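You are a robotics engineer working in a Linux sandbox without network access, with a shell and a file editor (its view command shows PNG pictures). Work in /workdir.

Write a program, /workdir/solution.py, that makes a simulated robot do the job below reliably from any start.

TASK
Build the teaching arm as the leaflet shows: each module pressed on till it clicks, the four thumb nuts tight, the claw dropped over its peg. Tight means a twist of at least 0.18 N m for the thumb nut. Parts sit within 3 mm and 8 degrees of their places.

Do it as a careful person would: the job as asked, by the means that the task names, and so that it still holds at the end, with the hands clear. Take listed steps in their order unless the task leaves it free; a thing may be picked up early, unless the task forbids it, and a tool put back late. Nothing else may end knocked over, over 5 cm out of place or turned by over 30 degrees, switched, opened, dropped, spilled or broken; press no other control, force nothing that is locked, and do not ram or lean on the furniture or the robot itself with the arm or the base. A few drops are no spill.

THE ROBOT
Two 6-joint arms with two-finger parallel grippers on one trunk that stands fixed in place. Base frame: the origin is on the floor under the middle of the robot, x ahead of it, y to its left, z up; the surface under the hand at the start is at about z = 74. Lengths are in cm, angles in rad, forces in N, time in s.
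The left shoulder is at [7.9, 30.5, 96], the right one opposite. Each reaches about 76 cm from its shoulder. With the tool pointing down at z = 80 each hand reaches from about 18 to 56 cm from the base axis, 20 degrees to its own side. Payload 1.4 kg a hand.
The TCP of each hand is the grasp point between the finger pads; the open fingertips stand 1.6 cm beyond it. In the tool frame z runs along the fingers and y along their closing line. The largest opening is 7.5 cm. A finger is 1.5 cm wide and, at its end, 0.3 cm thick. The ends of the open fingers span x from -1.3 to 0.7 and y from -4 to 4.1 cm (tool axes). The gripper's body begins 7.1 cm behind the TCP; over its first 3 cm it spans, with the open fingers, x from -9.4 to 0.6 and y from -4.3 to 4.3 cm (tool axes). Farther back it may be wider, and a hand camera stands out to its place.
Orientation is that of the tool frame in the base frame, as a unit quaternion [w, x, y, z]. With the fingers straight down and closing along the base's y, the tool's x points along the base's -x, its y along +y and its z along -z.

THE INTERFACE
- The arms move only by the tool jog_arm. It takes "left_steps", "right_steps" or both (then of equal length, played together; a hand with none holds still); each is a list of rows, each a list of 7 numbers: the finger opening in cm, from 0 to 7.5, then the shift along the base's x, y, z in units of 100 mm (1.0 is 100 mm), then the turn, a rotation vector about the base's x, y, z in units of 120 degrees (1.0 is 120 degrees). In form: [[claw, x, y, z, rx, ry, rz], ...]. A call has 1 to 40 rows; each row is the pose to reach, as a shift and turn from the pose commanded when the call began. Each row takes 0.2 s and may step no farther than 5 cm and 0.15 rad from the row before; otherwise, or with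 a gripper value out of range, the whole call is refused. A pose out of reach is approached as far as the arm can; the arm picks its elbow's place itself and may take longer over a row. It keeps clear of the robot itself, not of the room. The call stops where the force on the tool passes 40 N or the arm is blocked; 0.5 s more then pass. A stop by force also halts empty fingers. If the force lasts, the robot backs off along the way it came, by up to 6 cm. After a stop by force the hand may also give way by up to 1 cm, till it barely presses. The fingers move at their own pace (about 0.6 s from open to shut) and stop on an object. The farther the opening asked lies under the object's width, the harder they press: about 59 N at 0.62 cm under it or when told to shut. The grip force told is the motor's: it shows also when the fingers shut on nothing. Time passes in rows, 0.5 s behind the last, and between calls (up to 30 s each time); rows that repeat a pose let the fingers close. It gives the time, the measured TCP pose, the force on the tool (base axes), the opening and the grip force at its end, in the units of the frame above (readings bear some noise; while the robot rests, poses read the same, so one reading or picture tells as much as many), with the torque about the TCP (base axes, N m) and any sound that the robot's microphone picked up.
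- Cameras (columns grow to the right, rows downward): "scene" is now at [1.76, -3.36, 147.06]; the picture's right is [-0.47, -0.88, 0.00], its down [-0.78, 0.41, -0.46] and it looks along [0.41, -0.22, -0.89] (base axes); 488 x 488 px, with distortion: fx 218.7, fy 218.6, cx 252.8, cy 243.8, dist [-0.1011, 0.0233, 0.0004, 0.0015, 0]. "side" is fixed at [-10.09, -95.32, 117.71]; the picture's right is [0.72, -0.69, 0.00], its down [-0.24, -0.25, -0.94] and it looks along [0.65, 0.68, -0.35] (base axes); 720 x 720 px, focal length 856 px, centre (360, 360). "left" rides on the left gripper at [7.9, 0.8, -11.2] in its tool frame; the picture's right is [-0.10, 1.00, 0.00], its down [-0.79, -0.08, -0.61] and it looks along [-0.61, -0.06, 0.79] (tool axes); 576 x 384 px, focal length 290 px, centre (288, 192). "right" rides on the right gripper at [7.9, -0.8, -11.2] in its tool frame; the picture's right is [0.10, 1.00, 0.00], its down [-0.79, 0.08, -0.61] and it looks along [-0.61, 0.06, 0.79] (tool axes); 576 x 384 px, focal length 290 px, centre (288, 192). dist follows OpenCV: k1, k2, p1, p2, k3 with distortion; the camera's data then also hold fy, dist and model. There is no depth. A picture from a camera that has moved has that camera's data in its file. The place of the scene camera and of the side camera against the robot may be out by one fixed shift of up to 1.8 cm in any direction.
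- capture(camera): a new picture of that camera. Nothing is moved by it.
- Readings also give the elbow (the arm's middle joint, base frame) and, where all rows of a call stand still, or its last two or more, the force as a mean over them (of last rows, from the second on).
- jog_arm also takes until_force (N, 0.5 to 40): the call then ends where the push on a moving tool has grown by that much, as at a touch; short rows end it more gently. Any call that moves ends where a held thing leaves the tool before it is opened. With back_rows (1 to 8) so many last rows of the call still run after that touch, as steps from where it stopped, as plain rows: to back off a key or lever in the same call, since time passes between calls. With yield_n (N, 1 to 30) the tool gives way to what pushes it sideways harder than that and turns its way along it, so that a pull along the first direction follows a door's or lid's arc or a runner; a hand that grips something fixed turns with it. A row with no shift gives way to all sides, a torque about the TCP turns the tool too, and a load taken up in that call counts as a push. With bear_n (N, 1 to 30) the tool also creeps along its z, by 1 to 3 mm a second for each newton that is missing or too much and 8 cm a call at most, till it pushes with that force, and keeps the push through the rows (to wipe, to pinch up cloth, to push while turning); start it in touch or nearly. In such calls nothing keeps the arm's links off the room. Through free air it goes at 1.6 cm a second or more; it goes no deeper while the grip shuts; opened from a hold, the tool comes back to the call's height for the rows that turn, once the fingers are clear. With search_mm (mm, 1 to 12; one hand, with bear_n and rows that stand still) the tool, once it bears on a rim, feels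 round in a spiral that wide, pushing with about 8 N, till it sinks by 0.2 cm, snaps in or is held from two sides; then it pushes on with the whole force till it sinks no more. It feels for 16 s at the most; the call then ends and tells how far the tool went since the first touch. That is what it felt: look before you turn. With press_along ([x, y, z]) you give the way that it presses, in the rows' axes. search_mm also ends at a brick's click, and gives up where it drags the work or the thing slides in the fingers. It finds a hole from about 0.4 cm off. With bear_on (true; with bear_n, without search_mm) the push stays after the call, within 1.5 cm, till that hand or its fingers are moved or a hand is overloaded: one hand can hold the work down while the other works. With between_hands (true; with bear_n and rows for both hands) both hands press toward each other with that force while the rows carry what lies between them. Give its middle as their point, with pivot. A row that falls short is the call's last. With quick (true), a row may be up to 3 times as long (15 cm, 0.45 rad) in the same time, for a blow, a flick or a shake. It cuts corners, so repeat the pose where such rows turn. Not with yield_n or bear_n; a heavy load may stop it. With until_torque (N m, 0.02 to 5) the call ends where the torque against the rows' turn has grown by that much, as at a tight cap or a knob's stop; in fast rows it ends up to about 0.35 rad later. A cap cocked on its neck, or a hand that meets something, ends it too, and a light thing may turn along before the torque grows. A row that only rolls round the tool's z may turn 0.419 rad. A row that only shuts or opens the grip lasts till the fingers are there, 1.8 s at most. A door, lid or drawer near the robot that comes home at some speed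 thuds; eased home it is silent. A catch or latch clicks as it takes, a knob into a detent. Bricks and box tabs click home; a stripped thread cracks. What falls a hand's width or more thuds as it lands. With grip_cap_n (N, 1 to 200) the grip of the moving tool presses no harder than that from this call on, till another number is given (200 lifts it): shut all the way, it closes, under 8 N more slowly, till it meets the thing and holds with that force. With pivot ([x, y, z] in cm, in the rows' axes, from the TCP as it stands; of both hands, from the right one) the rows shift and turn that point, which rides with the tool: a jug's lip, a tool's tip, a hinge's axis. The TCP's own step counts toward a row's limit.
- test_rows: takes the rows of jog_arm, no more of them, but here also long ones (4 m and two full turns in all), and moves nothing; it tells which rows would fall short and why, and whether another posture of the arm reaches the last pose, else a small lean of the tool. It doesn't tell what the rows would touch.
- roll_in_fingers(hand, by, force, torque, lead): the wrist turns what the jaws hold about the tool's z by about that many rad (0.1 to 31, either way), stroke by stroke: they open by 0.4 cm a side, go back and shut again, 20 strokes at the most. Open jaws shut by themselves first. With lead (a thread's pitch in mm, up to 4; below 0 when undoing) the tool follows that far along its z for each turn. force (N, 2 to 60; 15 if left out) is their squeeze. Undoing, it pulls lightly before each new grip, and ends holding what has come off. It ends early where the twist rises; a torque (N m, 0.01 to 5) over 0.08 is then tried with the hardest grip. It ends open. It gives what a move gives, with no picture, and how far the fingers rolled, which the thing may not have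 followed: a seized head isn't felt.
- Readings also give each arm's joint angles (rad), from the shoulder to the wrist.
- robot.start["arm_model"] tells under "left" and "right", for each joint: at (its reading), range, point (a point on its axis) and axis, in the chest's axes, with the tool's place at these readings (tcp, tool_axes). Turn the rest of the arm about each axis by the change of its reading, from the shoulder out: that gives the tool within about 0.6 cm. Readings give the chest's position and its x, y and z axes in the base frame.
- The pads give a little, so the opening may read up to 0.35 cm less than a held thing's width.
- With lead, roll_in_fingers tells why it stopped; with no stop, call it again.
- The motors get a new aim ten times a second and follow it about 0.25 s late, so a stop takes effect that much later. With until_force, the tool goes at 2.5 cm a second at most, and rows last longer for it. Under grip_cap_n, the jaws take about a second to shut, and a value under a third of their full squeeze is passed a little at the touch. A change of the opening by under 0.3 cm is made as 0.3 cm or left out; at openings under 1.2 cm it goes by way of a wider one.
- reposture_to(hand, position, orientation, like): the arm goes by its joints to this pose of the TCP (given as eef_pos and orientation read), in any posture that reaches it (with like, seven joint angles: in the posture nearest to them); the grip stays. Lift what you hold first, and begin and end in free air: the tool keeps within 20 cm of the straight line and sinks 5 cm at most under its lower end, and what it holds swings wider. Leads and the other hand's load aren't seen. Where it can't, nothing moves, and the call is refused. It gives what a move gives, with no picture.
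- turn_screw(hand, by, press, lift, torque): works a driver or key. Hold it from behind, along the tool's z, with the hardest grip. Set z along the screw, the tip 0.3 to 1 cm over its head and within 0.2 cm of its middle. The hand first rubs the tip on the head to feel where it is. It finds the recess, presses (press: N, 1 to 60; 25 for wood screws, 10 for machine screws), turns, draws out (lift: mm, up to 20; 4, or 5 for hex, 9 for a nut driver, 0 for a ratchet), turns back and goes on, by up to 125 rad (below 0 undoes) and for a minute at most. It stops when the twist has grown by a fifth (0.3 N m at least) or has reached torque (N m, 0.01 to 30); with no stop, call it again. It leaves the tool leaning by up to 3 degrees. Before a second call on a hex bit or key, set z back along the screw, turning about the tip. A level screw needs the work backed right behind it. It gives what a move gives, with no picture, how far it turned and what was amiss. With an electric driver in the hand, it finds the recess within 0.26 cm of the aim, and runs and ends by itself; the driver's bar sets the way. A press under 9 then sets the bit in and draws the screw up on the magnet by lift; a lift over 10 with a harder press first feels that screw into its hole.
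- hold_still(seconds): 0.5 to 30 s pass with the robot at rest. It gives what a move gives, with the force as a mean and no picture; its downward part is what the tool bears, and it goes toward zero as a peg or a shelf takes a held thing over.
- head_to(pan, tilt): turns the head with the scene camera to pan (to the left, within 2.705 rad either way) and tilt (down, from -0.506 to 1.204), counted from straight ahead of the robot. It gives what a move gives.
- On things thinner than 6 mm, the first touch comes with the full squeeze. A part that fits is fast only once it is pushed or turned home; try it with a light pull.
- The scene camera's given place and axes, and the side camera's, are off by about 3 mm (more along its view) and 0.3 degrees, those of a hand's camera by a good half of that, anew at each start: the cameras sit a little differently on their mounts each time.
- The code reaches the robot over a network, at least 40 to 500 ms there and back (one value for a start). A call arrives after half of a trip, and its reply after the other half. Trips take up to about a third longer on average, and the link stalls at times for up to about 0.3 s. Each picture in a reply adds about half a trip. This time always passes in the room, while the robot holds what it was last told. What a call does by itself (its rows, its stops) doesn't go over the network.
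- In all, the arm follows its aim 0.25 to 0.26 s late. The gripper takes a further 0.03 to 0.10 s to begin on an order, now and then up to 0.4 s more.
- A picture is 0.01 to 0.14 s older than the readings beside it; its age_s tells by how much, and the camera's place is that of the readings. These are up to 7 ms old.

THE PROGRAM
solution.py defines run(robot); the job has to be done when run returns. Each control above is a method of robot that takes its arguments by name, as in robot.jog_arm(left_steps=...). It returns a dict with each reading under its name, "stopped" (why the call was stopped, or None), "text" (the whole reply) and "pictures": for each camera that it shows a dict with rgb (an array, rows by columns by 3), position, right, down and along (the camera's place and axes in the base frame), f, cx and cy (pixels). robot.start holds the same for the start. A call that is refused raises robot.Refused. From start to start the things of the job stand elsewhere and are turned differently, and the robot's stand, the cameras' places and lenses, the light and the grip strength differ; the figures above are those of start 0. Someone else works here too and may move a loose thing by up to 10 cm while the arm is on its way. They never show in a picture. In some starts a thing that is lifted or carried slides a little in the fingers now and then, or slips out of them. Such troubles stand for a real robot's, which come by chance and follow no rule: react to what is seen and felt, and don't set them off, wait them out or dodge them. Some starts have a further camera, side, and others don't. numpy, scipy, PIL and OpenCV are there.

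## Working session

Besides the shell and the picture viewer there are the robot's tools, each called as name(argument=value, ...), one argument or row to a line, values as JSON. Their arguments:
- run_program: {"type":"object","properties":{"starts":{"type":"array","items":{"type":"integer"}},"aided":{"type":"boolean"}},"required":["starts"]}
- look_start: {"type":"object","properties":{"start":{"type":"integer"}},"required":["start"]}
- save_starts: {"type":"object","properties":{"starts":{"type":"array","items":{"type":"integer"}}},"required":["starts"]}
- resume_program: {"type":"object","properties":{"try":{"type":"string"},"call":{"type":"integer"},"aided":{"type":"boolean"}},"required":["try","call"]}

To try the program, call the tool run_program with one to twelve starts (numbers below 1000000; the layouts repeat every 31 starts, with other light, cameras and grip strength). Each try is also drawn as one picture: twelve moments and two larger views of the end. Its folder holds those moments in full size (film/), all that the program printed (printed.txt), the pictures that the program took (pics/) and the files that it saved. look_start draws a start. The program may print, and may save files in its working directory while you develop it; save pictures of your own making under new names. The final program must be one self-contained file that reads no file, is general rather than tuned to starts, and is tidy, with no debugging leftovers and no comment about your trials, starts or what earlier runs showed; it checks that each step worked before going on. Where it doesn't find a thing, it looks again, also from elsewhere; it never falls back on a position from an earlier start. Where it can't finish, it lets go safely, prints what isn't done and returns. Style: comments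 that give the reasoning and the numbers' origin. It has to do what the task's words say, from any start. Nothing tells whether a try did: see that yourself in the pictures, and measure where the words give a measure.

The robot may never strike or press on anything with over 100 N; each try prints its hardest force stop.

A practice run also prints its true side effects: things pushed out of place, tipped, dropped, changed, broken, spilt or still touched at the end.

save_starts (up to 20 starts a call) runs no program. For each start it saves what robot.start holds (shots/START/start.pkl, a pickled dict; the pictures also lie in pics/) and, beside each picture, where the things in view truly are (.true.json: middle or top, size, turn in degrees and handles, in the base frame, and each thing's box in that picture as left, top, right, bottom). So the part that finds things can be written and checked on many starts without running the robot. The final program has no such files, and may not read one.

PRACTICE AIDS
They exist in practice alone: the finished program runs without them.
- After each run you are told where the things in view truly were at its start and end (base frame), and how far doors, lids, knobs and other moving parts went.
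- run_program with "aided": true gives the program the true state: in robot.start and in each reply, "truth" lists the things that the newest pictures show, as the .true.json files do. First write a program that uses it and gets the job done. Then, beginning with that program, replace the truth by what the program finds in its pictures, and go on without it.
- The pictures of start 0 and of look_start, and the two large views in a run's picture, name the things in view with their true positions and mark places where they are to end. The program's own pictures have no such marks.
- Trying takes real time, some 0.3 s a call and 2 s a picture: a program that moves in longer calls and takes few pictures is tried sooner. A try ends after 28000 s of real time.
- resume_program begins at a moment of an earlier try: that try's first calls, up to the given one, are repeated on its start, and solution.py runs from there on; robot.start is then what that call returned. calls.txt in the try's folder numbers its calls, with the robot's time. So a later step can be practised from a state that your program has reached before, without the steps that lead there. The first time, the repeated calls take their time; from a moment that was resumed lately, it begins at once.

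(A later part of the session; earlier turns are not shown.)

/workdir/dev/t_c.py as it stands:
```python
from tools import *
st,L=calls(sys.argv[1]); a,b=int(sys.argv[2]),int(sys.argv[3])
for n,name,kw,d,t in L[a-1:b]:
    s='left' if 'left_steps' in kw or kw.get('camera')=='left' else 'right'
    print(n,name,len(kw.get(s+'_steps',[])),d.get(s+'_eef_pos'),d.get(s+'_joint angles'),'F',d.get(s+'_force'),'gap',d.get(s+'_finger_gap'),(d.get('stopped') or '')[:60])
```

View /workdir/v/a.png

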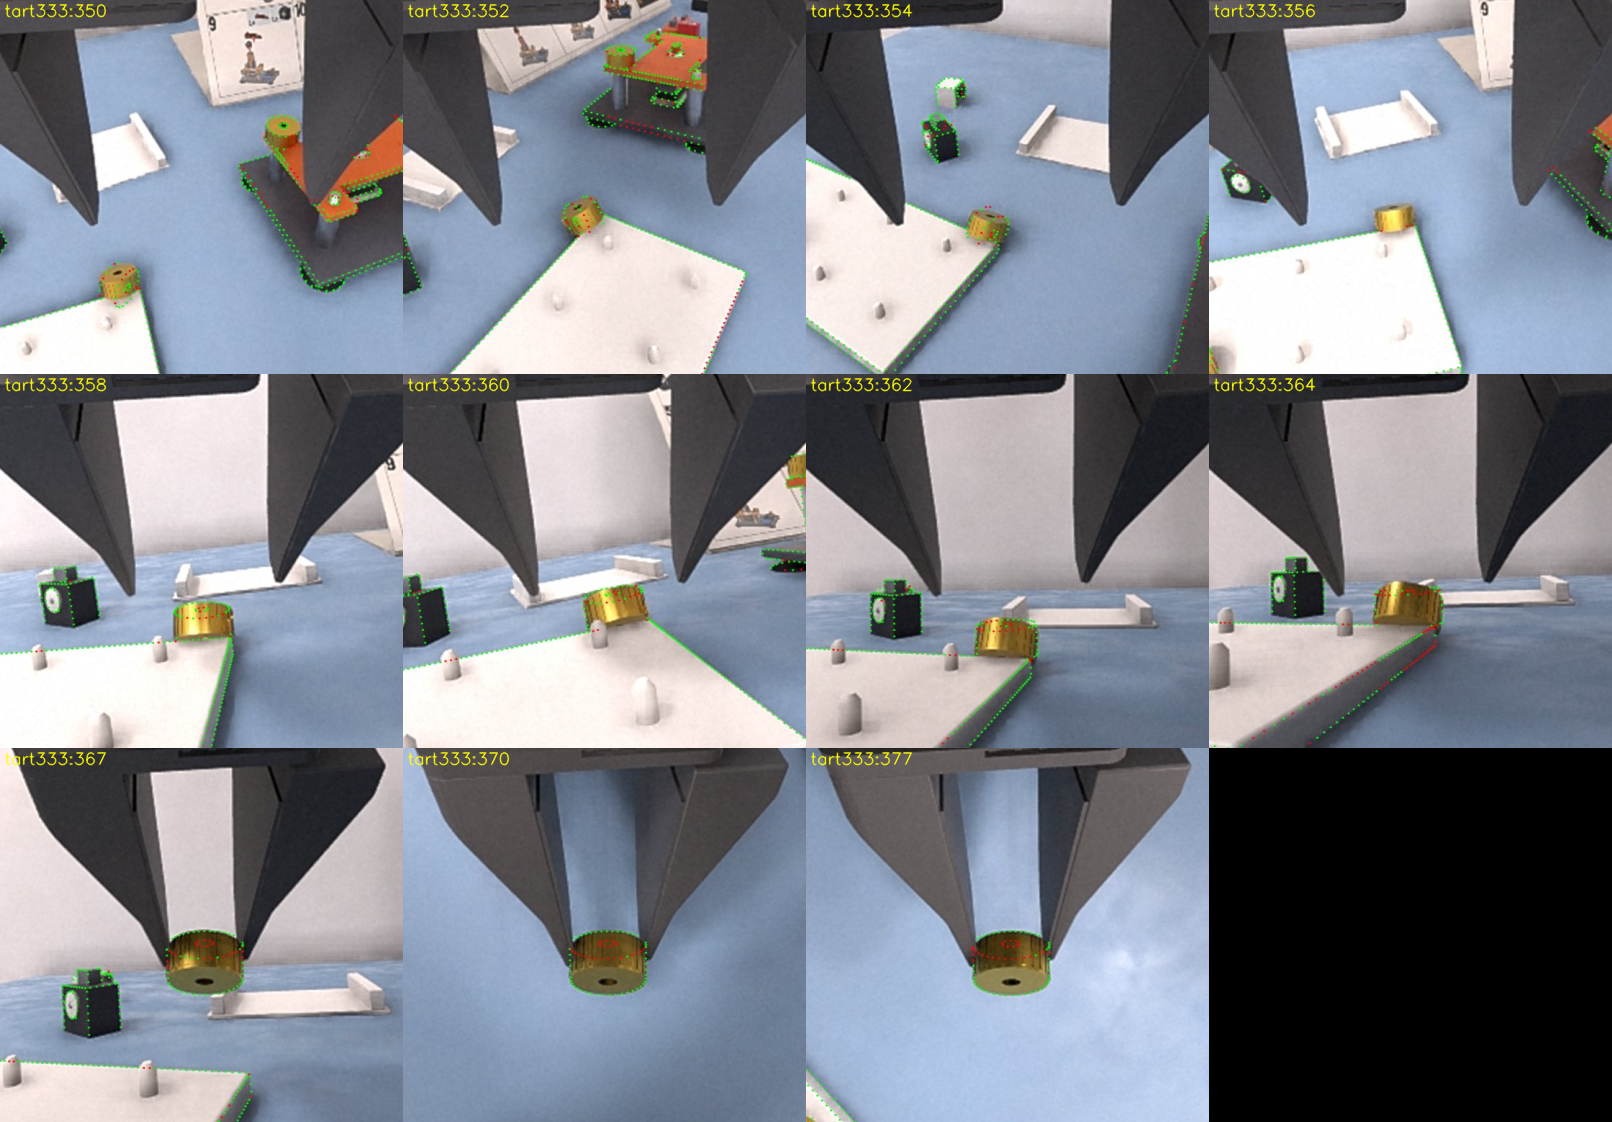

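```bash
cd /workdir/dev; python t_c.py 039_start333 369 373 | cut -c1-260; awk '/===== strokes nut 1/{p=1} /===== nut 2/{p=0} p' ../runs/039_start332/log.txt | grep "prove\|SETBACK\|=====\|stopped at\|  nut " | cut -c1-150 | awk '/  nut /{printf "%s ", $4; next} {print ""; print}' | cut -c1-170
```

```text
369 jog_arm 25 [36.73, 28.54, 78.69] [-0.319, 1.173, 0.0, 1.333, 1.433, 0.993, 0.559] F [-3.8, 3.1, 8.6] gap 2.42 
370 capture 0 None None F None gap None 
371 jog_arm 5 [36.47, 28.37, 78.23] [-0.318, 1.201, 0.0, 1.323, 1.443, 0.99, 0.559] F [6.9, 12.4, 28.9] gap 2.42 
372 jog_arm 10 [36.77, 28.53, 78.75] [-0.319, 1.19, 0.0, 1.314, 1.457, 0.991, 0.562] F [3.7, 3.3, 11.6] gap 2.42 stopped in row 5 (left hand): the force on the tool passed i
373 jog_arm 2 [36.77, 28.53, 78.76] [-0.319, 1.19, 0.0, 1.314, 1.459, 0.991, 0.562] F [3.9, 4.3, 12.7] gap 2.42 

[244 481s] ===== strokes nut 1 left tilt 10 sweep 200 secs 85
0.56 0.56 0.51 0.47 0.41 0.36 0.30 0.25 0.20 0.15 
[275 570s]   stopped at 100 tq [-0.02 -0.12 -0.03] grip 29.9 2.43 F [-1.8  0.5  0.6]
0.16 0.17 
[282 581s]   prove 40 [0.   0.07 0.07 0.08] 48.0
0.13 
[285 588s]   stopped at 100 tq [-0.06  0.12 -0.02] grip 33.1 2.46 F [2.  0.7 0.3]
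0.14 0.15 
[292 599s]   prove 40 [0.   0.08 0.07 0.04] 48.1
0.12 
[295 605s]   stopped at 98 tq [ 0.17  0.14 -0.07] grip 32.9 2.46 F [-3.1  0.6  0.1]
0.14 
[300 614s]   prove 40 [0.   0.11 0.06 0.06] 49.2
0.10 
[303 619s]   stopped at 100 tq [ 0.12  0.32 -0.02] grip 28.5 2.43 F [ 0.1 -1.4  0.5]
0.14 0.15 
[310 630s]   prove 40 [0.   0.04 0.11 0.02] 49.0
0.10 
[313 635s]   stopped at 100 tq [-0.07 -0.21 -0.01] grip 28.8 2.43 F [-9.1  3.5  0.7]
0.13 
[318 645s]   prove 40 [0.   0.07 0.05 0.07] 44.3
0.09 
[321 651s]   stopped at 99 tq [ 0.12  0.29 -0.04] grip 33.1 2.46 F [-1.8  0.8  0.3]
0.12 
[326 659s]   prove 40 [0.   0.04 0.05 0.08] 48.7
0.09 
[329 665s]   stopped at 100 tq [0.01 0.15 0.01] grip 28.1 2.43 F [ 1.5 -0.9  0.3]
0.11 
[334 673s]   prove 40 [0.   0.06 0.05 0.07] 48.7
0.08 0.04 
[340 688s]   stopped at 100 tq [ 0.11  0.13 -0.01] grip 33.4 2.46 F [-1.5 -0.1  0.2]
0.05 0.04 
[347 699s]   prove 40 [0.   0.05 0.1  0.07] 48.3
0.03 
[350 705s]   stopped at 100 tq [-0.1  -0.07 -0.01] grip 28.3 2.43 F [ 1.  -0.2  0.5]
0.03 
[355 713s]   prove 40 [0.   0.04 0.02 0.03] 48.8
0.02 
[358 719s]   stopped at 97 tq [ 0.04  0.18 -0.06] grip 28.0 2.43 F [-9.1  3.1  0.2]
0.02 
[363 727s]   prove 40 [0.   0.04 0.04 0.07] 43.3
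0.01 
[366 733s]   stopped at 97 tq [ 0.18  0.22 -0.07] grip 32.8 2.46 F [-1.9 -0.9  0.8]
0.01 
[371 741s]   prove 40 [0.   0.08 0.06 0.09] 38.6
-0.00 
[374 748s]   stopped at 99 tq [ 0.1   0.21 -0.08] grip 29.3 2.46 F [-4.1  2.2 -0.5]
0.01 
[379 757s]   prove 40 [0.   0.06 0.09 0.08] 48.8

[380 759s] SETBACK nut 1 it does not get tight | fit:2640 tighten:2623 run:2322

[380 759s] ===== strokes nut 1 left tilt 5 sweep 200 secs 85
-0.00 -0.00 -0.00 
[389 775s]   stopped at 100 tq [-0.05  0.25  0.  ] grip 28.5 2.43 F [ 0.7 -0.6  0. ]
-0.01 
[394 783s]   prove 40 [0.   0.06 0.08 0.03] 48.8
0.06 0.07 
[400 795s]   stopped at 97 tq [ 0.07 -0.08 -0.06] grip 28.3 2.46 F [ 5.8 -3.1  2.5]
0.00 
[405 804s]   prove 40 [0.   0.07 0.09 0.11] 39.0
0.04 0.05 0.05 
[413 818s]   stopped at 90 tq [ 0.05  0.09 -0.09] grip 34.2 2.46 F [ 8.1 -2.   1.5]
-0.00 
[420 829s]   prove 40 [0.   0.23 0.29 0.28 0.39 0.49] 39.2
-0.02 -0.01 -0.02 
[430 846s]   prove 40 [0.   0.64 0.75] 49.8
```

```bash
cd /workdir/dev; awk '/===== spacer 1/{p=1} /===== spacer 2/{p=0} p' ../runs/039_start331/log.txt | grep -v " look " | cut -c1-200 | head -50
```

```text
[96 171s] ===== spacer 1 left 105 25 cost 0.3 3.8 2.8
[99 180s]   approach (1.98 -0.38 -4.32|0.0 -0.1 0.4) moved (-0.00 -0.00 -0.00|-0.0 -0.0 -0.0)
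[101 182s]   approach (0.83 -0.24 -1.88|-0.2 -0.1 0.1) moved (-0.00 -0.00 -0.00|0.0 0.0 -0.0)
[102 185s]   gripped 1.26 55.2 [-2.3 -0.1  1.5] (-0.15 -0.04 -0.01|0.0 0.1 -0.2)
[104 187s]   lifted (-0.03 -0.01 -0.05|0.0 -0.0 -0.0) 0.75 1.26
[106 192s]   see enter F (0.17 0.18 7.35|0.7 -0.1 0.0) F [-9.5  3.9 -1.1] aim [0. 0.] ray [ 0.24  0.75 -0.62]
[108 194s]   see enter F (-0.27 0.16 5.59|-0.0 0.1 0.2) F [ 0.1 -0.2  1.6] aim [0. 0.] ray [ 0.24  0.74 -0.63]
[110 197s]   see enter T (-0.23 -0.08 5.08|-0.1 0.2 0.1) F [ 2.3 -0.4 12.1] aim [0. 0.] ray [ 0.24  0.74 -0.63]
[112 201s]   see enter T (-0.17 0.00 5.11|0.0 1.2 0.1) F [ 3.9 -1.3 10.3] aim [0. 0.] ray [ 0.23  0.74 -0.63]
[114 205s] SETBACK spacer 1 it meets something on its way down | fit:2636 set_on:2612 run:2159 enter:2026
[119 216s]   down -0.1 [-1.6  0.4  8.7] 3.2
[121 219s] ===== spacer 1 left 120 25 cost 0.4 3.8 2.8
[123 222s]   approach (1.91 0.02 -3.93|0.5 -0.3 0.5) moved (0.00 -0.01 -0.00|-0.0 0.0 0.0)
[125 224s]   approach (0.76 0.13 -2.03|0.2 0.5 0.2) moved (-0.00 0.00 0.00|0.0 0.0 0.0)
[126 228s]   gripped 1.29 55.0 [-2.6 -0.2  0.4] (-0.21 -0.07 -0.09|0.0 0.2 -0.2)
[128 230s]   lifted (0.00 -0.00 -0.02|-0.0 0.1 0.0) 0.77 1.29
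[130 235s]   see enter F (-0.25 0.40 7.32|1.0 0.4 1.1) F [-0.8  0.2  0.9] aim [0. 0.] ray [ 0.22  0.75 -0.62]
[132 238s]   see enter F (-0.13 -0.20 5.46|-0.8 0.3 -0.3) F [-9.4  4.  -0.2] aim [0. 0.] ray [ 0.24  0.73 -0.64]
[134 241s]   see enter T (-0.02 0.19 5.09|0.6 0.1 -0.3) F [ 4.  -1.8 10.1] aim [0. 0.] ray [ 0.25  0.74 -0.62]
[136 244s]   see enter T (-0.03 0.21 5.09|0.8 0.4 -0.3) F [-8.2  3.3  6.2] aim [0. 0.] ray [ 0.24  0.74 -0.62]
[138 246s]   see enter F (-0.07 -0.01 5.51|0.1 0.3 -0.3) F [ 0.9 -0.7  1.7] aim [0. 0.] ray [ 0.24  0.74 -0.63]
[140 250s]   see enter T (-0.10 0.16 5.09|0.4 -0.0 -0.1) F [ 3.4 -2.3  9.4] aim [0. 0.] ray [ 0.24  0.74 -0.63]
[142 253s]   see enter T (-0.07 0.28 5.09|0.8 -0.2 0.0) F [-2.7  0.3  4.7] aim [0. 0.] ray [ 0.24  0.75 -0.62]
[144 256s]   see enter F (-0.11 -0.05 5.35|-0.3 0.1 0.0) F [ 4.6 -2.1  1.4] aim [0. 0.] ray [ 0.24  0.73 -0.64]
[146 259s]   see enter T (-0.01 0.05 4.93|0.2 -0.1 -0.0) F [-1.  -1.1  2.1] aim [0. 0.] ray [ 0.24  0.74 -0.63]
[148 262s]   see enter T (-0.01 -0.08 4.73|-0.2 0.2 -0.1) F [-8.2  3.9 -0.6] aim [ 0.   -0.04] ray [ 0.24  0.73 -0.63]
[149 266s]   push 2 [-8.7  3.3  3.4] 0 (-0.02 0.03 -0.05|-0.5 0.5 0.1)
[150 266s]    slide 0 0 (-0.06 0.00 0.04|-0.0 -0.6 0.0) 0.64 18 least 0.68
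[150 266s]   see push T (0.01 -0.02 -0.00|-0.3 -0.5 -0.2) F [-8.7  3.3  3.4] aim [-0.   -0.06] ray [ 0.25  0.73 -0.63]
[152 270s]   released (0.01 0.00 0.02|-0.0 -0.0 0.0) 0.66 clicks 0
```

```bash
cd /workdir/dev; python t_c.py 039_start331 109 115 | cut -c1-200; cd ..; for d in runs/039_start3*; do echo $d $(grep -c "stopped at" $d/log.txt) $(grep "prove" $d/log.txt | awk '{gsub(/[\[\]]/," "); m=0; for(i=5;i<NF;i++) if($i>m) m=$i; if(m<.17) n++} END{print n+0, NR}'); done; grep -h "slide " runs/039_*/log.txt | awk '{print $1,$2}' | uniq -c | awk '$1>1' | wc -l;  for d in runs/039_start3*; do grep "slide " $d/log.txt | awk -v d=${d: -3} '($4!=0 || $5!=0) && $(NF-3)>$NF {print d, $0}'; done | cut -c1-130
```

```text
109 jog_arm 8 [56.72, 5.19, 84.16] [0.454, 1.023, 0.0, 0.871, 0.785, 1.564, -0.014] F [2.3, -0.4, 12.1] gap 1.26 
110 capture 0 None None F None gap None 
111 jog_arm 10 [56.82, 5.21, 84.2] [0.457, 1.031, 0.0, 0.855, 0.796, 1.58, -0.016] F [3.9, -1.3, 10.3] gap 1.26 
112 capture 0 None None F None gap None 
113 jog_arm 4 [56.65, 5.28, 84.4] [0.454, 1.028, 0.0, 0.85, 0.81, 1.564, -0.014] F [3.3, -2.2, 11.0] gap 1.26 
114 jog_arm 4 [56.8, 5.26, 86.77] [0.452, 1.021, 0.0, 0.773, 0.887, 1.564, -0.014] F [-3.4, 0.9, -2.4] gap 1.26 
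115 jog_arm 2 [56.78, 5.26, 86.78] [0.452, 1.021, 0.0, 0.771, 0.887, 1.564, -0.014] F [-1.2, 1.8, -1.5] gap 1.26 
runs/039_start324 4 1 9
runs/039_start325 8 5 13
runs/039_start326 6 4 12
runs/039_start327 12 9 17
runs/039_start328 5 0 13
runs/039_start329 5 1 9
runs/039_start330 4 1 9
runs/039_start331 14 10 18
runs/039_start332 29 24 38
runs/039_start333 1 1 3
runs/039_start334 25 21 29
runs/039_start335 9 6 14
41
324 [179 293s]    slide 0 -12 (-0.50 -0.00 0.13|-0.0 -6.6 0.0) 0.57 8 least 0.55
327 [197 390s]    slide 0 -12 (-0.02 -0.00 0.05|-0.1 -1.7 0.1) 0.67 32 least 0.63
333 [122 196s]    slide 0.7 0 (0.04 -0.00 0.27|-0.1 8.9 0.0) 0.62 11 least 0.61
333 [166 263s]    slide 0 -12 (-0.57 -0.00 0.19|-0.2 -9.3 0.1) 0.61 13 least 0.60
335 [744 1305s]    slide 0.7 12 (0.36 -0.00 -0.02|-0.0 11.2 -0.1) 0.59 69 least 0.58
```

```bash
cd /workdir; ls; wc -l src/*.py; cat src/h_job.py
```

```text
dev
old
pics
runs
shots
solution.py
src
start0
v
   293 src/a_geometry.py
    88 src/b_shapes.py
   226 src/c_vision.py
   196 src/d_belief.py
   291 src/e_arm.py
   383 src/f_world.py
   451 src/g_plan.py
   749 src/h_job.py
  2677 total


# ---------------------------------------------------------------- setting a part on

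class Hunt:
    """Where a socket may truly take its peg, given where it was seen to stand on the rim."""

    STEP = .02
    GRID = np.stack(np.meshgrid(*[np.arange(-15, 16) * STEP] * 2), -1)
    PLAY = .06          # the clearance of the kit's joints, and about the scatter of a move

    def __init__(self, cov):
        self.odds = np.exp(-.5 * (self.GRID @ np.linalg.inv(cov) * self.GRID).sum(-1))

    def missed(self, at):
        self.odds *= 1 - .75 * np.exp(-(abs(self.GRID - at).max(-1) / self.PLAY) ** 4)

    def best(self):
        chance = cv2.GaussianBlur(self.odds, (0, 0), self.PLAY / self.STEP)
        return self.GRID.reshape(-1, 2)[chance.argmax()]


def watch(world, arm, touched=False):
    """A picture with a part in the hand. A touch bends the arm in ways that it doesn't read."""
    thing, kalman = arm.held, world.kalman
    kalman.loosen(thing, [.01, .005, .01, .1 * DEG, .25 * DEG, .1 * DEG])
    if touched:
        kalman.loosen(arm.tool, spread6(.08, .08, .25, .25))
        kalman.loosen(world['base'], spread6(.03, 0, 0, .2))
    view = arm.capture()
    return view, world.follow_held(arm, view)


def let_go(arm, opening, distance, rest=None, ease=None):
    """Opens and draws back along the fingers from the pose rest, after easing to a command."""
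    arm.held = None
    rest, ease = arm.tool.pose if rest is None else rest, arm.aim if ease is None else ease
    poses = np.array(arm.line([back(rest, distance)], 1.1, start=rest))
    rows = [ease] * 3 + arm.rows_for(poses[arm.room(arm.joints_for(poses)) > -.05])
    arm.jog(rows + rows[-1:], [arm.opening] * 2 + [opening] * (len(rows) - 1))
    arm.unsettle(0)


class Fitting:
    """Sets the part that a hand holds onto its seat."""

    # Blur makes the held part look a little larger, and so nearer to the camera, than it is.
    NEARER = .04

    def __init__(self, world, part, plan, engaged):
        self.world, self.part, self.plan, self.arm = world, part, plan, plan.arm
        self.thing, self.host = world[part.name], world[part.host]
        self.seat = part.seat @ plan.spin
        self.aside = np.zeros(2)
        # Whether the part is on its peg, and the pose and command at which the hand leaves it.
        self.engaged, self.rest, self.ease = engaged, None, None

    def in_hand(self):
        ray = unit(self.thing.local[:3, 3] - self.arm.camera.local[:3, 3])
        return pose(self.NEARER * ray) @ self.thing.local

    def goal(self, height, aside=None, twist=0.):
        """The tool's pose that has the part this high over its seat."""
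        aside = self.aside if aside is None else aside
        return (self.host.pose @ pose((*aside, height)) @ self.seat @ pose(yaw=twist)
                @ inv(self.in_hand()))

    def see(self, touched=False):
        """The part's shift from its seat, from a new picture."""
        view, supports = watch(self.world, self.arm, touched)
        if not touched:
            self.world.confirm(self.arm, view, supports, self.world['base'])
        if self.thing.support < .3 and not self.engaged:
            raise Setback('it does not show in the hand')
        T = inv(self.host.pose) @ self.arm.tool.pose @ self.in_hand()
        log('  see', sys._getframe(1).f_code.co_name, 'T' if touched else 'F', fmt(step_between(self.seat, T)), 'F', self.arm.force, 'aim', self.aside, 'ray', unit(move(inv(self.host.pose), self.thing.pose[:3, 3]) - move(inv(self.host.pose), self.arm.camera.pose[:3, 3])))   #DEV
        return T[:3, 3] - self.seat[:3, 3]

    def bear(self, force):
        return self.arm.give(-UP * force, self.thing.pose[:3, 3])

    def enter(self):
        """Gets the socket over its peg: aims by eye, lowers, and tries again after a miss.

        The joints have no chamfer and little more play than a move of the arm scatters.
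        """
        arm, depth = self.arm, self.part.depth
        self.see()
        hunt = None
        for _ in range(12):
            # Coming from above leaves the joints' friction as it will be on the way down.
            over = [self.goal(depth + 1.2)] if hunt else []
            for _ in range(3):
                arm.steer(*over, self.goal(depth + .7), stride=.6)
                # In free air the joints' friction reads as 4 N at the most.
                if arm.force[2] > 9:
                    self.world.kalman.loosen(self.thing, SLIDE)
                    raise Setback('it meets something on its way down')
                over, shift = [], self.see()
                if np.linalg.norm(shift[:2] - self.aside) < .35 and shift[2] > depth + .2:
                    break
            if not hunt:
                slopes = self.thing.within(self.host)[1][:2]
                hunt = Hunt(2 * slopes @ self.world.kalman.cov @ slopes.T + .04 ** 2 * np.eye(2))
            arm.steer(self.goal(depth + .45), self.goal(depth - .45), stride=.2, free=False)
            for may_slide in (self.plan.grip.hold.width > 1.38, False):
                shift = self.see(touched=True)
                if self.part.clicks and -.18 <= shift[2] - depth < -.05:
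                    # A push fit can hold it up just inside the socket, where it looks as on the rim.
                    rows = arm.rows_for([self.goal(depth - .45, .7 * shift[:2])])
                    arm.jog([rows[0] + self.bear(6)] * 2)
                    shift = self.see(touched=True)
                if self.is_in(shift):
                    return
                if shift[2] < depth + .15:
                    hunt.missed(shift[:2])
                self.aside = hunt.best()
                if not may_slide or shift[2] > depth + .35:
                    break
                self.slide(shift[:2])
        raise Setback('it does not go onto its seat')

    def is_in(self, shift):
        if self.part.kind == 'nut':
            return self.over_stud(shift) and self.catch_thread(shift)
        self.engaged = shift[2] < self.part.depth - .18 and np.linalg.norm(shift[:2]) < .35
        if self.engaged:
            self.aside = .7 * shift[:2]
        return self.engaged

    def slide(self, start):
        """Drags the part from the rim across the socket's place and back, bearing on it lightly.

        The soft arm winds up by about half a centimetre before the part follows.
        """
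        way = self.aside - start
        far = np.linalg.norm(way) + .55
        spots = [start + unit(way) * s for s in np.r_[np.arange(.1, far, .11), far, far]]
        poses = [self.goal(self.part.depth - .1, spot) for spot in spots + [self.aside]]
        self.arm.jog([q + self.bear(3.5) for q in self.arm.rows_for(poses)])

    def over_stud(self, shift):
        """A picture tells least about distance, so only the miss across the line of sight counts."""
        miss = shift - UP * min(shift[2], self.part.depth)
        sight = unit((self.thing.pose - self.arm.camera.pose)[:3, 3]) @ self.host.pose[:3, :3]
        return miss[2] < .2 and np.linalg.norm(np.cross(miss, sight)) < .12

    def catch_thread(self, shift):
        """Gives the nut its first turn, and tries with a light pull whether it has taken."""
        arm, aside, low = self.arm, .7 * shift[:2], shift[2] - .1
        rows = arm.rows_for([self.goal(low, aside, FIRST_TURN * k / 7) for k in range(1, 8)])
        self.engaged, self.rest, self.ease = True, self.goal(low, aside, FIRST_TURN), rows[-1]
        arm.jog([q + self.bear(4) for q in rows + rows[-1:]])
        height = self.see(touched=True)[2]
        # Its faces look alike, but the thread takes from only one; else it slides down the stud.
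        if height < self.part.depth / 2:
            self.engaged, self.thing.local = False, self.thing.shape.overturned(self.thing.local)
            raise Setback('it is upside down', blame=False)
        # This raises a loose nut by about 0.4 cm.
        arm.jog([arm.rows_for([raised(self.rest, .16)])[0] - self.bear(3.5)] * 2)
        self.engaged = self.see(touched=True)[2] < height + .15
        return self.engaged

    def push(self):
        """Pushes the part home: till it clicks, or as hard as its kind needs."""
        arm, part = self.arm, self.part
        # The stiffest click takes 24 N, and the arm stops by itself at 40 N.
        enough = {'spacer': 0, 'claw': 0, 'deck': 8, 'battery': 20}.get(part.kind, 29)
        for _ in range(4):
            self.rest = self.goal(0)
            rows = arm.rows_for(arm.line([self.rest], .45))
            # Friction leaves the hand bearing a little at that command, so it can't undo a click.
            self.ease, rows = rows[-1], [q + self.bear(2.5) for q in rows]
            force, goal = 2.5, min(enough, 20) + 2
            while goal < 56:
                rows += [self.ease + self.bear(f) for f in np.arange(goal, force, -6)[::-1]]
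                arm.jog(rows + rows[-1:])
                log('  push', goal, arm.force, arm.clicks, fmt(step_between(self.rest, arm.tool.pose)))   #DEV
                if arm.clicks or arm.force[2] > enough - 1 or enough < 10:
                    break
                if arm.force[2] < 8 and arm.tool.pose[2, 3] < self.rest[2, 3] - 1.2:
                    self.engaged = self.world['base'].found = False
                    raise Setback('there is nothing under it')
                rows, force, goal = [], goal, goal + np.clip(enough + 2 - arm.force[2], 3, 8)
            if arm.clicks:
                return
            if enough > 10:
                arm.jog([self.ease + self.bear(4)] * 2)
            shift = self.see(touched=True)
            # A spacer drops the last bit by itself.
            if shift[2] < (.7 if part.kind == 'spacer' else .13) and not part.clicks:
                return
            if shift[2] < .13 and self.holds_fast():
                return
            if shift[2] > part.depth - .1:
                self.engaged = False
                break
            self.wiggle(shift[2])
        raise Setback('it does not go home')

    def holds_fast(self):
        self.arm.jog([self.arm.rows_for([self.goal(.15)])[0] - self.bear(2.5)] * 3)
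        return self.see(touched=True)[2] < .15

    def wiggle(self, height):
        """Frees a part that sticks on its way down."""
        angles = np.arange(1, 17) * np.pi / 4
        poses = [self.goal(height - .1, .3 * np.array([np.cos(a), np.sin(a)]), DEG * np.sin(a / 2))
                 for a in angles] + [self.goal(height - .1, np.zeros(2))]
        self.arm.jog([q + self.bear(5) for q in self.arm.rows_for(poses)])
        self.aside = np.zeros(2)

    def leave(self, height, doubt):
        """Lets go of the part on its peg, and looks at how high it has stayed."""
        thing = self.thing
        thing.rest_on(self.host, raised(self.seat, height), spread6(.07, doubt, .7, 1.5))
        self.world.kalman.loosen(self.world['base'], spread6(.1, 0, 0, .6))
        let_go(self.arm, self.plan.release, self.plan.grip.standoff - 1, self.rest, self.ease)
        support = self.world.study(self.arm, self.arm.capture()).get(thing, SURE)
        log('  released', fmt(step_between(self.seat, thing.local)), round(float(support), 2), 'clicks', self.arm.clicks)   #DEV
        # A click is proof enough, and a spacer can't leave its stud.
        if support < .3 and not self.arm.clicks and self.part.kind != 'spacer':
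            thing.found = False
            raise Setback('it does not show on its seat')

    def run(self):
        arm, part = self.arm, self.part
        arm.clicks = 0
        try:
            if not self.engaged:
                self.enter()
            if part.kind != 'nut':
                self.push()
        except Setback:
            # Moving off with a part that is on its peg would drag the whole base along.
            if self.engaged:
                self.rest = self.ease = None
                self.thing.fitted = part.kind in ('nut', 'spacer') or arm.clicks > 0
                self.leave({'nut': part.depth, 'spacer': 0}.get(part.kind, part.depth / 2), .3)
            else:
                arm.steer(raised(arm.tool.pose, 2.), free=False)
            raise
        self.thing.fitted = True
        self.leave(part.depth - .08 if part.kind == 'nut' else 0, .15)


# ---------------------------------------------------------------- running a nut down

class Tightening:
    """Turns a nut that has caught its thread, stroke by stroke, till it is tight.

    The pads slip on the nut at about 0.012 N m for each newton of squeeze. That limits the twist
    to less than what would turn the whole base on the table (about 0.6 N m).
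    """

    WIDTH, OPEN = 2.45, 4.4
    # A free nut reads up to 0.13 N m from the joints' friction; tight is 0.18 more than that.
    FREE, TIGHT = .17, .33
    # In long sweeps the joints trail their commands by this much more than in small steps.
    FRICTION = 1.8

    def __init__(self, world, part, swing, squeeze):
        self.world, self.part, self.swing, self.arm = world, part, swing, swing.arm
        self.nut, self.squeeze, self.firm = world[part.name], squeeze, 40
        self.middle = self.heading = (swing.first + swing.last) / 2

    def height(self):
        return self.nut.local[2, 3] - self.part.seat[2, 3]

    def at(self, heading):
        """The tool's pose; while the nut stands high there is room to take it lower down."""
        seat = raised(self.part.seat, max(self.height(), 0) / 2)
        return self.swing.at(move(self.world['base'].pose, seat[:3, 3]), heading)

    def arc(self, end):
        """The rows that swing the hand on to this heading."""
        count = int(np.ceil(abs(end - self.heading) / self.swing.stride))
        headings, self.heading = np.linspace(self.heading, end, count + 1), end
        return self.arm.rows_for(self.at(headings), self.FRICTION)

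    def see(self):
        """Takes a picture; returns how far the hand is from where it should be."""
        world, arm = self.world, self.arm
        world.kalman.loosen(self.nut, spread6(.005, .05, .1, 0))
        world.kalman.loosen(arm.tool, spread6(.08, .08, .25, .25))
        world.kalman.loosen(world['base'], spread6(.1, 0, 0, .6))
        view = arm.capture()
        world.confirm(arm, view, world.study(arm, view), world['base'])
        log('  nut %.2f'%self.height(), 'F', arm.force, 'off', fmt(step_between(self.at(self.heading), arm.tool.pose)), 'base', world['base'].pose[:2, 3], '%.1f'%(yaw_of(world['base'].pose) / DEG), 'offset', arm.offset / DEG)   #DEV
        return np.linalg.norm(step_between(self.at(self.heading), arm.tool.pose)[:3])

    def come_in(self):
        """Comes along the fingers from free air, which shows what the commands are off by."""
        arm = self.arm
        arm.steer(back(self.at(self.heading), 4.5), back(self.at(self.heading), 2.5), stride=1.2)
< truncated lines 315-480 >
...   try:
                    self.seek(world[name])
                except Setback as setback:
                    print(f'{setback}; it will be sought again later')

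    def seek(self, thing):
        """Looks for a lost thing: around its last place from several sides, then everywhere."""
        world = self.world
        thing = next(t for t in thing.chain()[::-1] if not t.found)
        base, last = world['base'].pose[:3, 3], thing.pose[:3, 3]
        views = []
        if last.any():
            views = [(last, 17, 0), ((*last[:2], TABLE_Z), 23, .6), ((*last[:2], TABLE_Z), 23, -.6)]
        spots = [base + (dx, dy, 0) for dx in (-14, 2, 18) for dy in (-42, -21, 0, 21, 42)]
        spots.sort(key=lambda spot: np.linalg.norm(spot - last))
        views += [(spot, 20, swing) for swing in (0, .6) for spot in spots]
        log('SEEK', thing.name, last)   #DEV
        for spot, height, swing in views:
            shot = self.look_at(spot, height=height, swing=swing)
            if not shot:
                continue
            if thing.name in ('base', 'tray'):
                found = world.relock(*shot, thing) or world.find(thing, [shot])
            else:
                found = world.relock(*shot, thing) or world.find(thing, [shot], range(6), ASTRAY)
                found = found and (thing.parent or self.examine(thing))
            if found:
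                return
        raise Setback(f'the {thing.name} is not to be seen')

    def look_at(self, spot, **how):
        """The nearer arm and its picture of a spot, or None."""
        arm = min(self.world.arms, key=lambda arm: np.linalg.norm(arm.foot - spot))
        view = self.view_of(arm, spot, **how)
        if view:
            self.world.study(arm, view)
        return view and (arm, view)

    def examine(self, thing):
        """Takes close-ups from three sides, as one picture doesn't tell how a fallen part lies."""
        world, spot = self.world, move(thing.pose, thing.shape.middle)
        thing.found = False
        # After a setback the views are flatter, lest the same pictures mislead again.
        shots = [self.look_at(spot, height=12, swing=swing, slant=20 * (self.failures % 2))
                 for swing in (-.8, .8, 0)]
        shots = [shot for shot in shots if shot]
        self._ex = thing.name, [(arm.side, view.n) for arm, view in shots], spot; dump(self, f'x{ROBOT.n}_{thing.kind}.pkl')   #DEV
        if shots and not world.find(thing, shots, range(6), .68, spot):
            world.find(thing, shots, range(6), LIKELY, spot, propped=thing.kind not in ROUND)
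        if thing.found:   #DEV
            log('   examined', thing.name, rest_of(thing.pose), thing.pose[:3, 3], round(lean_of(thing.pose) / DEG, 1))   #DEV
        return thing.found

    # ---- handling

    def pick(self, part, plan):
        world, arm, grip = self.world, plan.arm, plan.grip
        thing, planned = world[part.name], world[part.name].pose
        standoff = grip.standoff
        self.bring(arm, arm.joints_for(back(planned @ grip.pose, standoff)), plan.opening)
        for far in (True, False):
            view = arm.capture()
            world.confirm(arm, view, world.study(arm, view), thing)
            if far and part.kind == 'disc' and thing.parent is None:
                world.read_peg(arm, view, thing)
            moved = step_between(planned, thing.pose)
            log('  approach', fmt(step_between(arm.tool.pose, thing.pose @ grip.pose)), 'moved', fmt(moved))   #DEV
            if np.linalg.norm(moved[:3]) > 2 or np.linalg.norm(moved[3:]) > 12 * DEG:
                raise Setback('it lies elsewhere than thought', blame=False)
            if far:
                arm.steer(*(back(thing.pose @ grip.pose, d) for d in (standoff - .8, 2.2)), stride=1.2)
        rows = arm.rows_for(arm.line([back(thing.pose @ grip.pose, d) for d in (1.5, 0)], .8))
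        arm.jog(rows + rows[-1:] * 3, [plan.opening] * (len(rows) + 1) + [0, 0])
        log('  gripped', arm.gap, arm.squeeze, arm.force, fmt(step_between(arm.tool.pose, thing.pose @ grip.pose)))   #DEV
        self.gap = arm.gap
        if not grip.hold.width - grip.hold.boss - .43 < self.gap < grip.width + .27:
            self.world.kalman.loosen(thing, spread6(.5, .1, 2, 8))
            let_go(arm, plan.opening, standoff)
            raise Setback(f'the fingers met something {self.gap:.1f} cm wide')
        self.squeeze[arm] = arm.squeeze
        if world['stand'].parent is thing:
            world['stand'].attach(None)
        thing.attach(arm.tool)
        arm.held, self.grip, thing.support, thing.fitted = thing, grip, 0, False
        self.square_up(arm, thing, grip)

    def lift(self, arm, rise):
        world, thing = self.world, arm.held
        arm.steer(raised(arm.tool.pose, rise), stride=1.2)
        world.kalman.loosen(thing, [.04, .01, .04, .1 * DEG, .4 * DEG, .1 * DEG])
        before = thing.local   #DEV
        watch(world, arm)
        log('  lifted', fmt(step_between(before, thing.local)), round(float(thing.support), 2), arm.gap)   #DEV

    def square_up(self, arm, thing, grip):
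        """Feeds in that shutting the fingers has centred the part and laid it flat to the pads."""
        kalman, flat_sided = self.world.kalman, grip.hold.closing is not None
        yaw = 6 if flat_sided else 2 if thing.kind == 'disc' else 0
        # Pads that have missed a boss hold the part by the middle of its body.
        centre = grip.centre * [arm.gap > grip.hold.width - .43, 1, 1]
        # A part that is met askew either turns to the pads or stays wedged by its corners.
        if grip.skew and arm.gap < grip.hold.width + .1:
            thing.local = thing.local @ pose(centre, yaw=grip.skew) @ pose(-centre)
        elif grip.skew:
            flat_sided = False
        kalman.loosen(thing, [.05 + .4 * abs(grip.skew), .4, .03, 2 * DEG, .7 * DEG, yaw * DEG],
                      thing.local[:3, :3] @ grip.faces)
        T, slopes = thing.within(arm.tool)
        lever = T[:3, :3] @ centre
        rows = [(slopes[:3] - cross_matrix(lever) @ slopes[3:])[1]]
        residuals, spread = [-(T[:3, 3] + lever)[1]], [.04]
        for axis in grip.faces.T[[2, 0] if flat_sided else [2]]:
            along = T[:3, :3] @ axis
            rows.append(-(cross_matrix(along) @ slopes[3:])[1])
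            residuals.append(-along[1])
            spread.append(.4 * DEG)
        kalman.observe(np.array(rows), np.array(residuals), spread)

    def put_down(self, arm, spot, opening):
        """Sets the held part on the table, feeling for it."""
        world, thing = self.world, arm.held
        self.bring(arm, arm.joints_for(raised(spot, 2.5) @ inv(thing.local)))
        watch(world, arm)
        arm.steer(raised(spot, .7) @ inv(thing.local), stride=.7)
        unloaded = arm.force[2]
        for height in (-.1, -.4, -.7, -1.):
            arm.steer(raised(spot, height) @ inv(thing.local), stride=.3, free=False)
            log('  down', height, arm.force, unloaded)   #DEV
            if arm.force[2] > unloaded + 3:
                break
        thing.rest_on(None, thing.shape.on_table(thing.pose), spread6(.3, .03, .2, 3))
        let_go(arm, opening, self.grip.standoff)
        view = arm.capture()
        world.confirm(arm, view, world.study(arm, view), thing)

    def relay(self, part, spot, plan):
        """Takes a part to another spot on the table."""
        thing = self.world[part.name]
        self.pick(part, plan)
        self.lift(plan.arm, 3.5)
        arrival = spot @ plan.spin @ plan.grip.pose @ thing.local
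        self.put_down(plan.arm, thing.shape.on_table(arrival), plan.release)

    def set_aside(self, arm):
        """Puts the held part on a free spot that leaves the hand room, lying as it does now."""
        thing = arm.held
        spots = free_spots(self.world, thing, rest_of(thing.pose))
        grasps = spots @ inv(thing.local)
        rooms = [(*hand_room(self.world, arm, thing, [raised(grasps[k], .4)], self.grip, 2.5, (1.4,)),
                  spots[k]) for k in np.argsort(strain(arm, grasps, 3.5))[:40]]
        opening, _, spot = max(rooms, key=lambda room: min(room[1], .1))
        self.put_down(arm, spot, opening)

    def free_hands(self):
        """After a setback: sets down what a hand still holds, and draws the hands back."""
        world = self.world
        for arm in world.arms:
            thing = arm.held
            if thing:
                arm.jog([arm.aim] * 2)
            if thing and arm.gap < .3:
                # It has slipped out, and lies somewhere below.
                thing.rest_on(None, thing.shape.on_table(thing.pose), spread6(1, .05, .5, 6))
                arm.held, thing.found = None, False
            elif thing:
                if arm.gap < self.gap - 1:
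                    # It has slipped, and the fingers have caught it by its narrower top.
                    top = thing.pose[2, 3] + thing.shape.extent(thing.pose[2, :3])[1]
                    fall = max(0, top - move(arm.tool.pose, PAD)[2] - .7)
                    thing.local = inv(arm.tool.pose) @ raised(thing.pose, -fall)
                self.set_aside(arm)
            elif clearance(world, arm, arm.q, arm.gap)[0] < .5:
                let_go(arm, max(arm.opening, min(arm.gap + 1.2, WIDEST)), 4)

    # ---- one part after another

    def shift_of(self, part):
        """How far a part is from its seat."""
        T = inv(self.world[part.host].pose) @ self.world[part.name].pose
        return T[:3, 3] - part.seat[:3, 3]

    def is_on(self, part):
        """Only what was pushed home counts: a part that falls onto its seat merely looks so."""
        fast = part.clicks or part.kind == 'nut'
        return self.world[part.name].fitted and abs(self.shift_of(part)).max() < (1.2 if fast else .3)

    def stand_up(self, part):
        thing = self.world[part.name]
        for _ in range(4):
            righting = rest_of(thing.pose) and plan_righting(self.world, part, thing.pose, self.whim)
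            if righting:
                log('===== righting', part.name, rest_of(thing.pose), rest_of(righting[0]))   #DEV
                self.relay(part, *righting)
        if rest_of(thing.pose):
            raise Setback('it lies toppled over')

    def set_on(self, part):
        """Takes a part to its seat, by way of the table where that gives a much better grip."""
        world, thing = self.world, self.world[part.name]
        self.stand_up(part)
        *aside, height = self.shift_of(part)
        over_seat = np.linalg.norm(aside) < .5
        engaged = over_seat and thing.parent is world[part.host] and height < part.depth - .1
        for _ in range(3):
            target = world[part.host].pose @ part.seat
            plan = plan_move(world, part, thing.pose, target, True, self.whim)
            cost = plan.cost if plan else np.inf
            stopover = cost > 1.6 and not over_seat and plan_stopover(
                world, part, thing.pose, target, self.whim)
            if not stopover or stopover[0] + 1.2 > cost:
                break
            _, spot, plan = stopover
            log('===== stopover', part.name, plan.arm.side, round(plan.grip.heading / DEG), round(plan.grip.tilt / DEG), round(plan.grip.skew / DEG), 'cost %.1f -> %.1f' % (cost, stopover[0]), spot[:2, 3])   #DEV
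            self.relay(part, spot, plan)
            plan = None
        if not plan:
            raise Setback('no hand can take it to its seat')
        log('=====', part.name, plan.arm.side, round(plan.grip.heading / DEG), round(plan.grip.tilt / DEG), 'cost %.1f' % plan.cost, plan.opening, plan.release)   #DEV
        self.pick(part, plan)
        fitting = Fitting(world, part, plan, engaged)
        if not engaged:
            self.lift(plan.arm, max(3.5, over_seat * (part.depth + 2 - height)))
            self.bring(plan.arm, plan.arm.joints_for(fitting.goal(part.depth + 2)))
        fitting.run()

    def tighten(self, part):
        world = self.world
        swing = plan_swing(world, world[part.name], (world['base'].pose @ part.seat)[:3, 3],
                           Tightening.OPEN, self.last_arm)
        arm = swing.arm
        log('===== strokes', part.name, arm.side, 'tilt', round(swing.grip.tilt / DEG), 'sweep', round((swing.first - swing.last) / DEG), 'secs', round(swing.seconds()))   #DEV
        dump(self, f'j{ROBOT.n}_tig{part.name[-1]}.pkl')   #DEV
        tightening = Tightening(world, part, swing, self.squeeze.get(arm, 55.))
        self.bring(arm, arm.joints_for(back(tightening.at(tightening.heading), 4.5)), Tightening.OPEN)
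        tightening.run()

    def fit(self, part):
        """Gets one part on, starting afresh after each setback. Returns whether it is on."""
        thing, self.failures = self.world[part.name], 0
        for attempt in range(14):
            try:
                if attempt:
                    self.free_hands()
                for needed in (self.world['base'], thing):
                    while not needed.known:
                        self.seek(needed)
                if not self.is_on(part):
                    self.set_on(part)
                if self.is_on(part):
                    thing.attach(self.world[part.host])
                    if part.kind == 'nut':
                        self.tighten(part)
                    return True
            except self.troubles as setback:
                print(f'{part.name}: {setback}')
                log('SETBACK', part.name, setback, '|', ' '.join(f'{f.name}:{f.lineno}' for f in traceback.extract_tb(setback.__traceback__)))   #DEV
                self.failures += getattr(setback, 'blame', True)
                if self.failures > 4:
                    break
                # Repeated trouble may mean that it doesn't lie the way it seems to.
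                thing.found &= self.failures < 2 or thing.parent is not None
        return False

    def run(self):
        try:
            self.survey()
            self.build()
        except Exception as trouble:        # whatever it is, the hands still have to let go safely
            print(trouble)
            log(traceback.format_exc())   #DEV
        self.finish()

    def build(self):
        for part in PARTS[len(self.done):]:
            dump(self, f'j{ROBOT.n}_{part.name[:3] + part.name[-1]}.pkl')   #DEV
            if not self.fit(part):
                break
            self.done.append(part)

    def finish(self):
        """Lets go of everything, takes the hands clear and says what is not done."""
        for step in (self.free_hands, *(lambda arm=arm: self.park(arm) for arm in self.world.arms)):
            try:
                step()
            except self.troubles as setback:
                print(setback)
        missing = [part.name for part in PARTS if part not in self.done]
        print('Not done: ' + ', '.join(missing) if missing else 'The teaching arm is built.')
        log('END', missing)   #DEV
```

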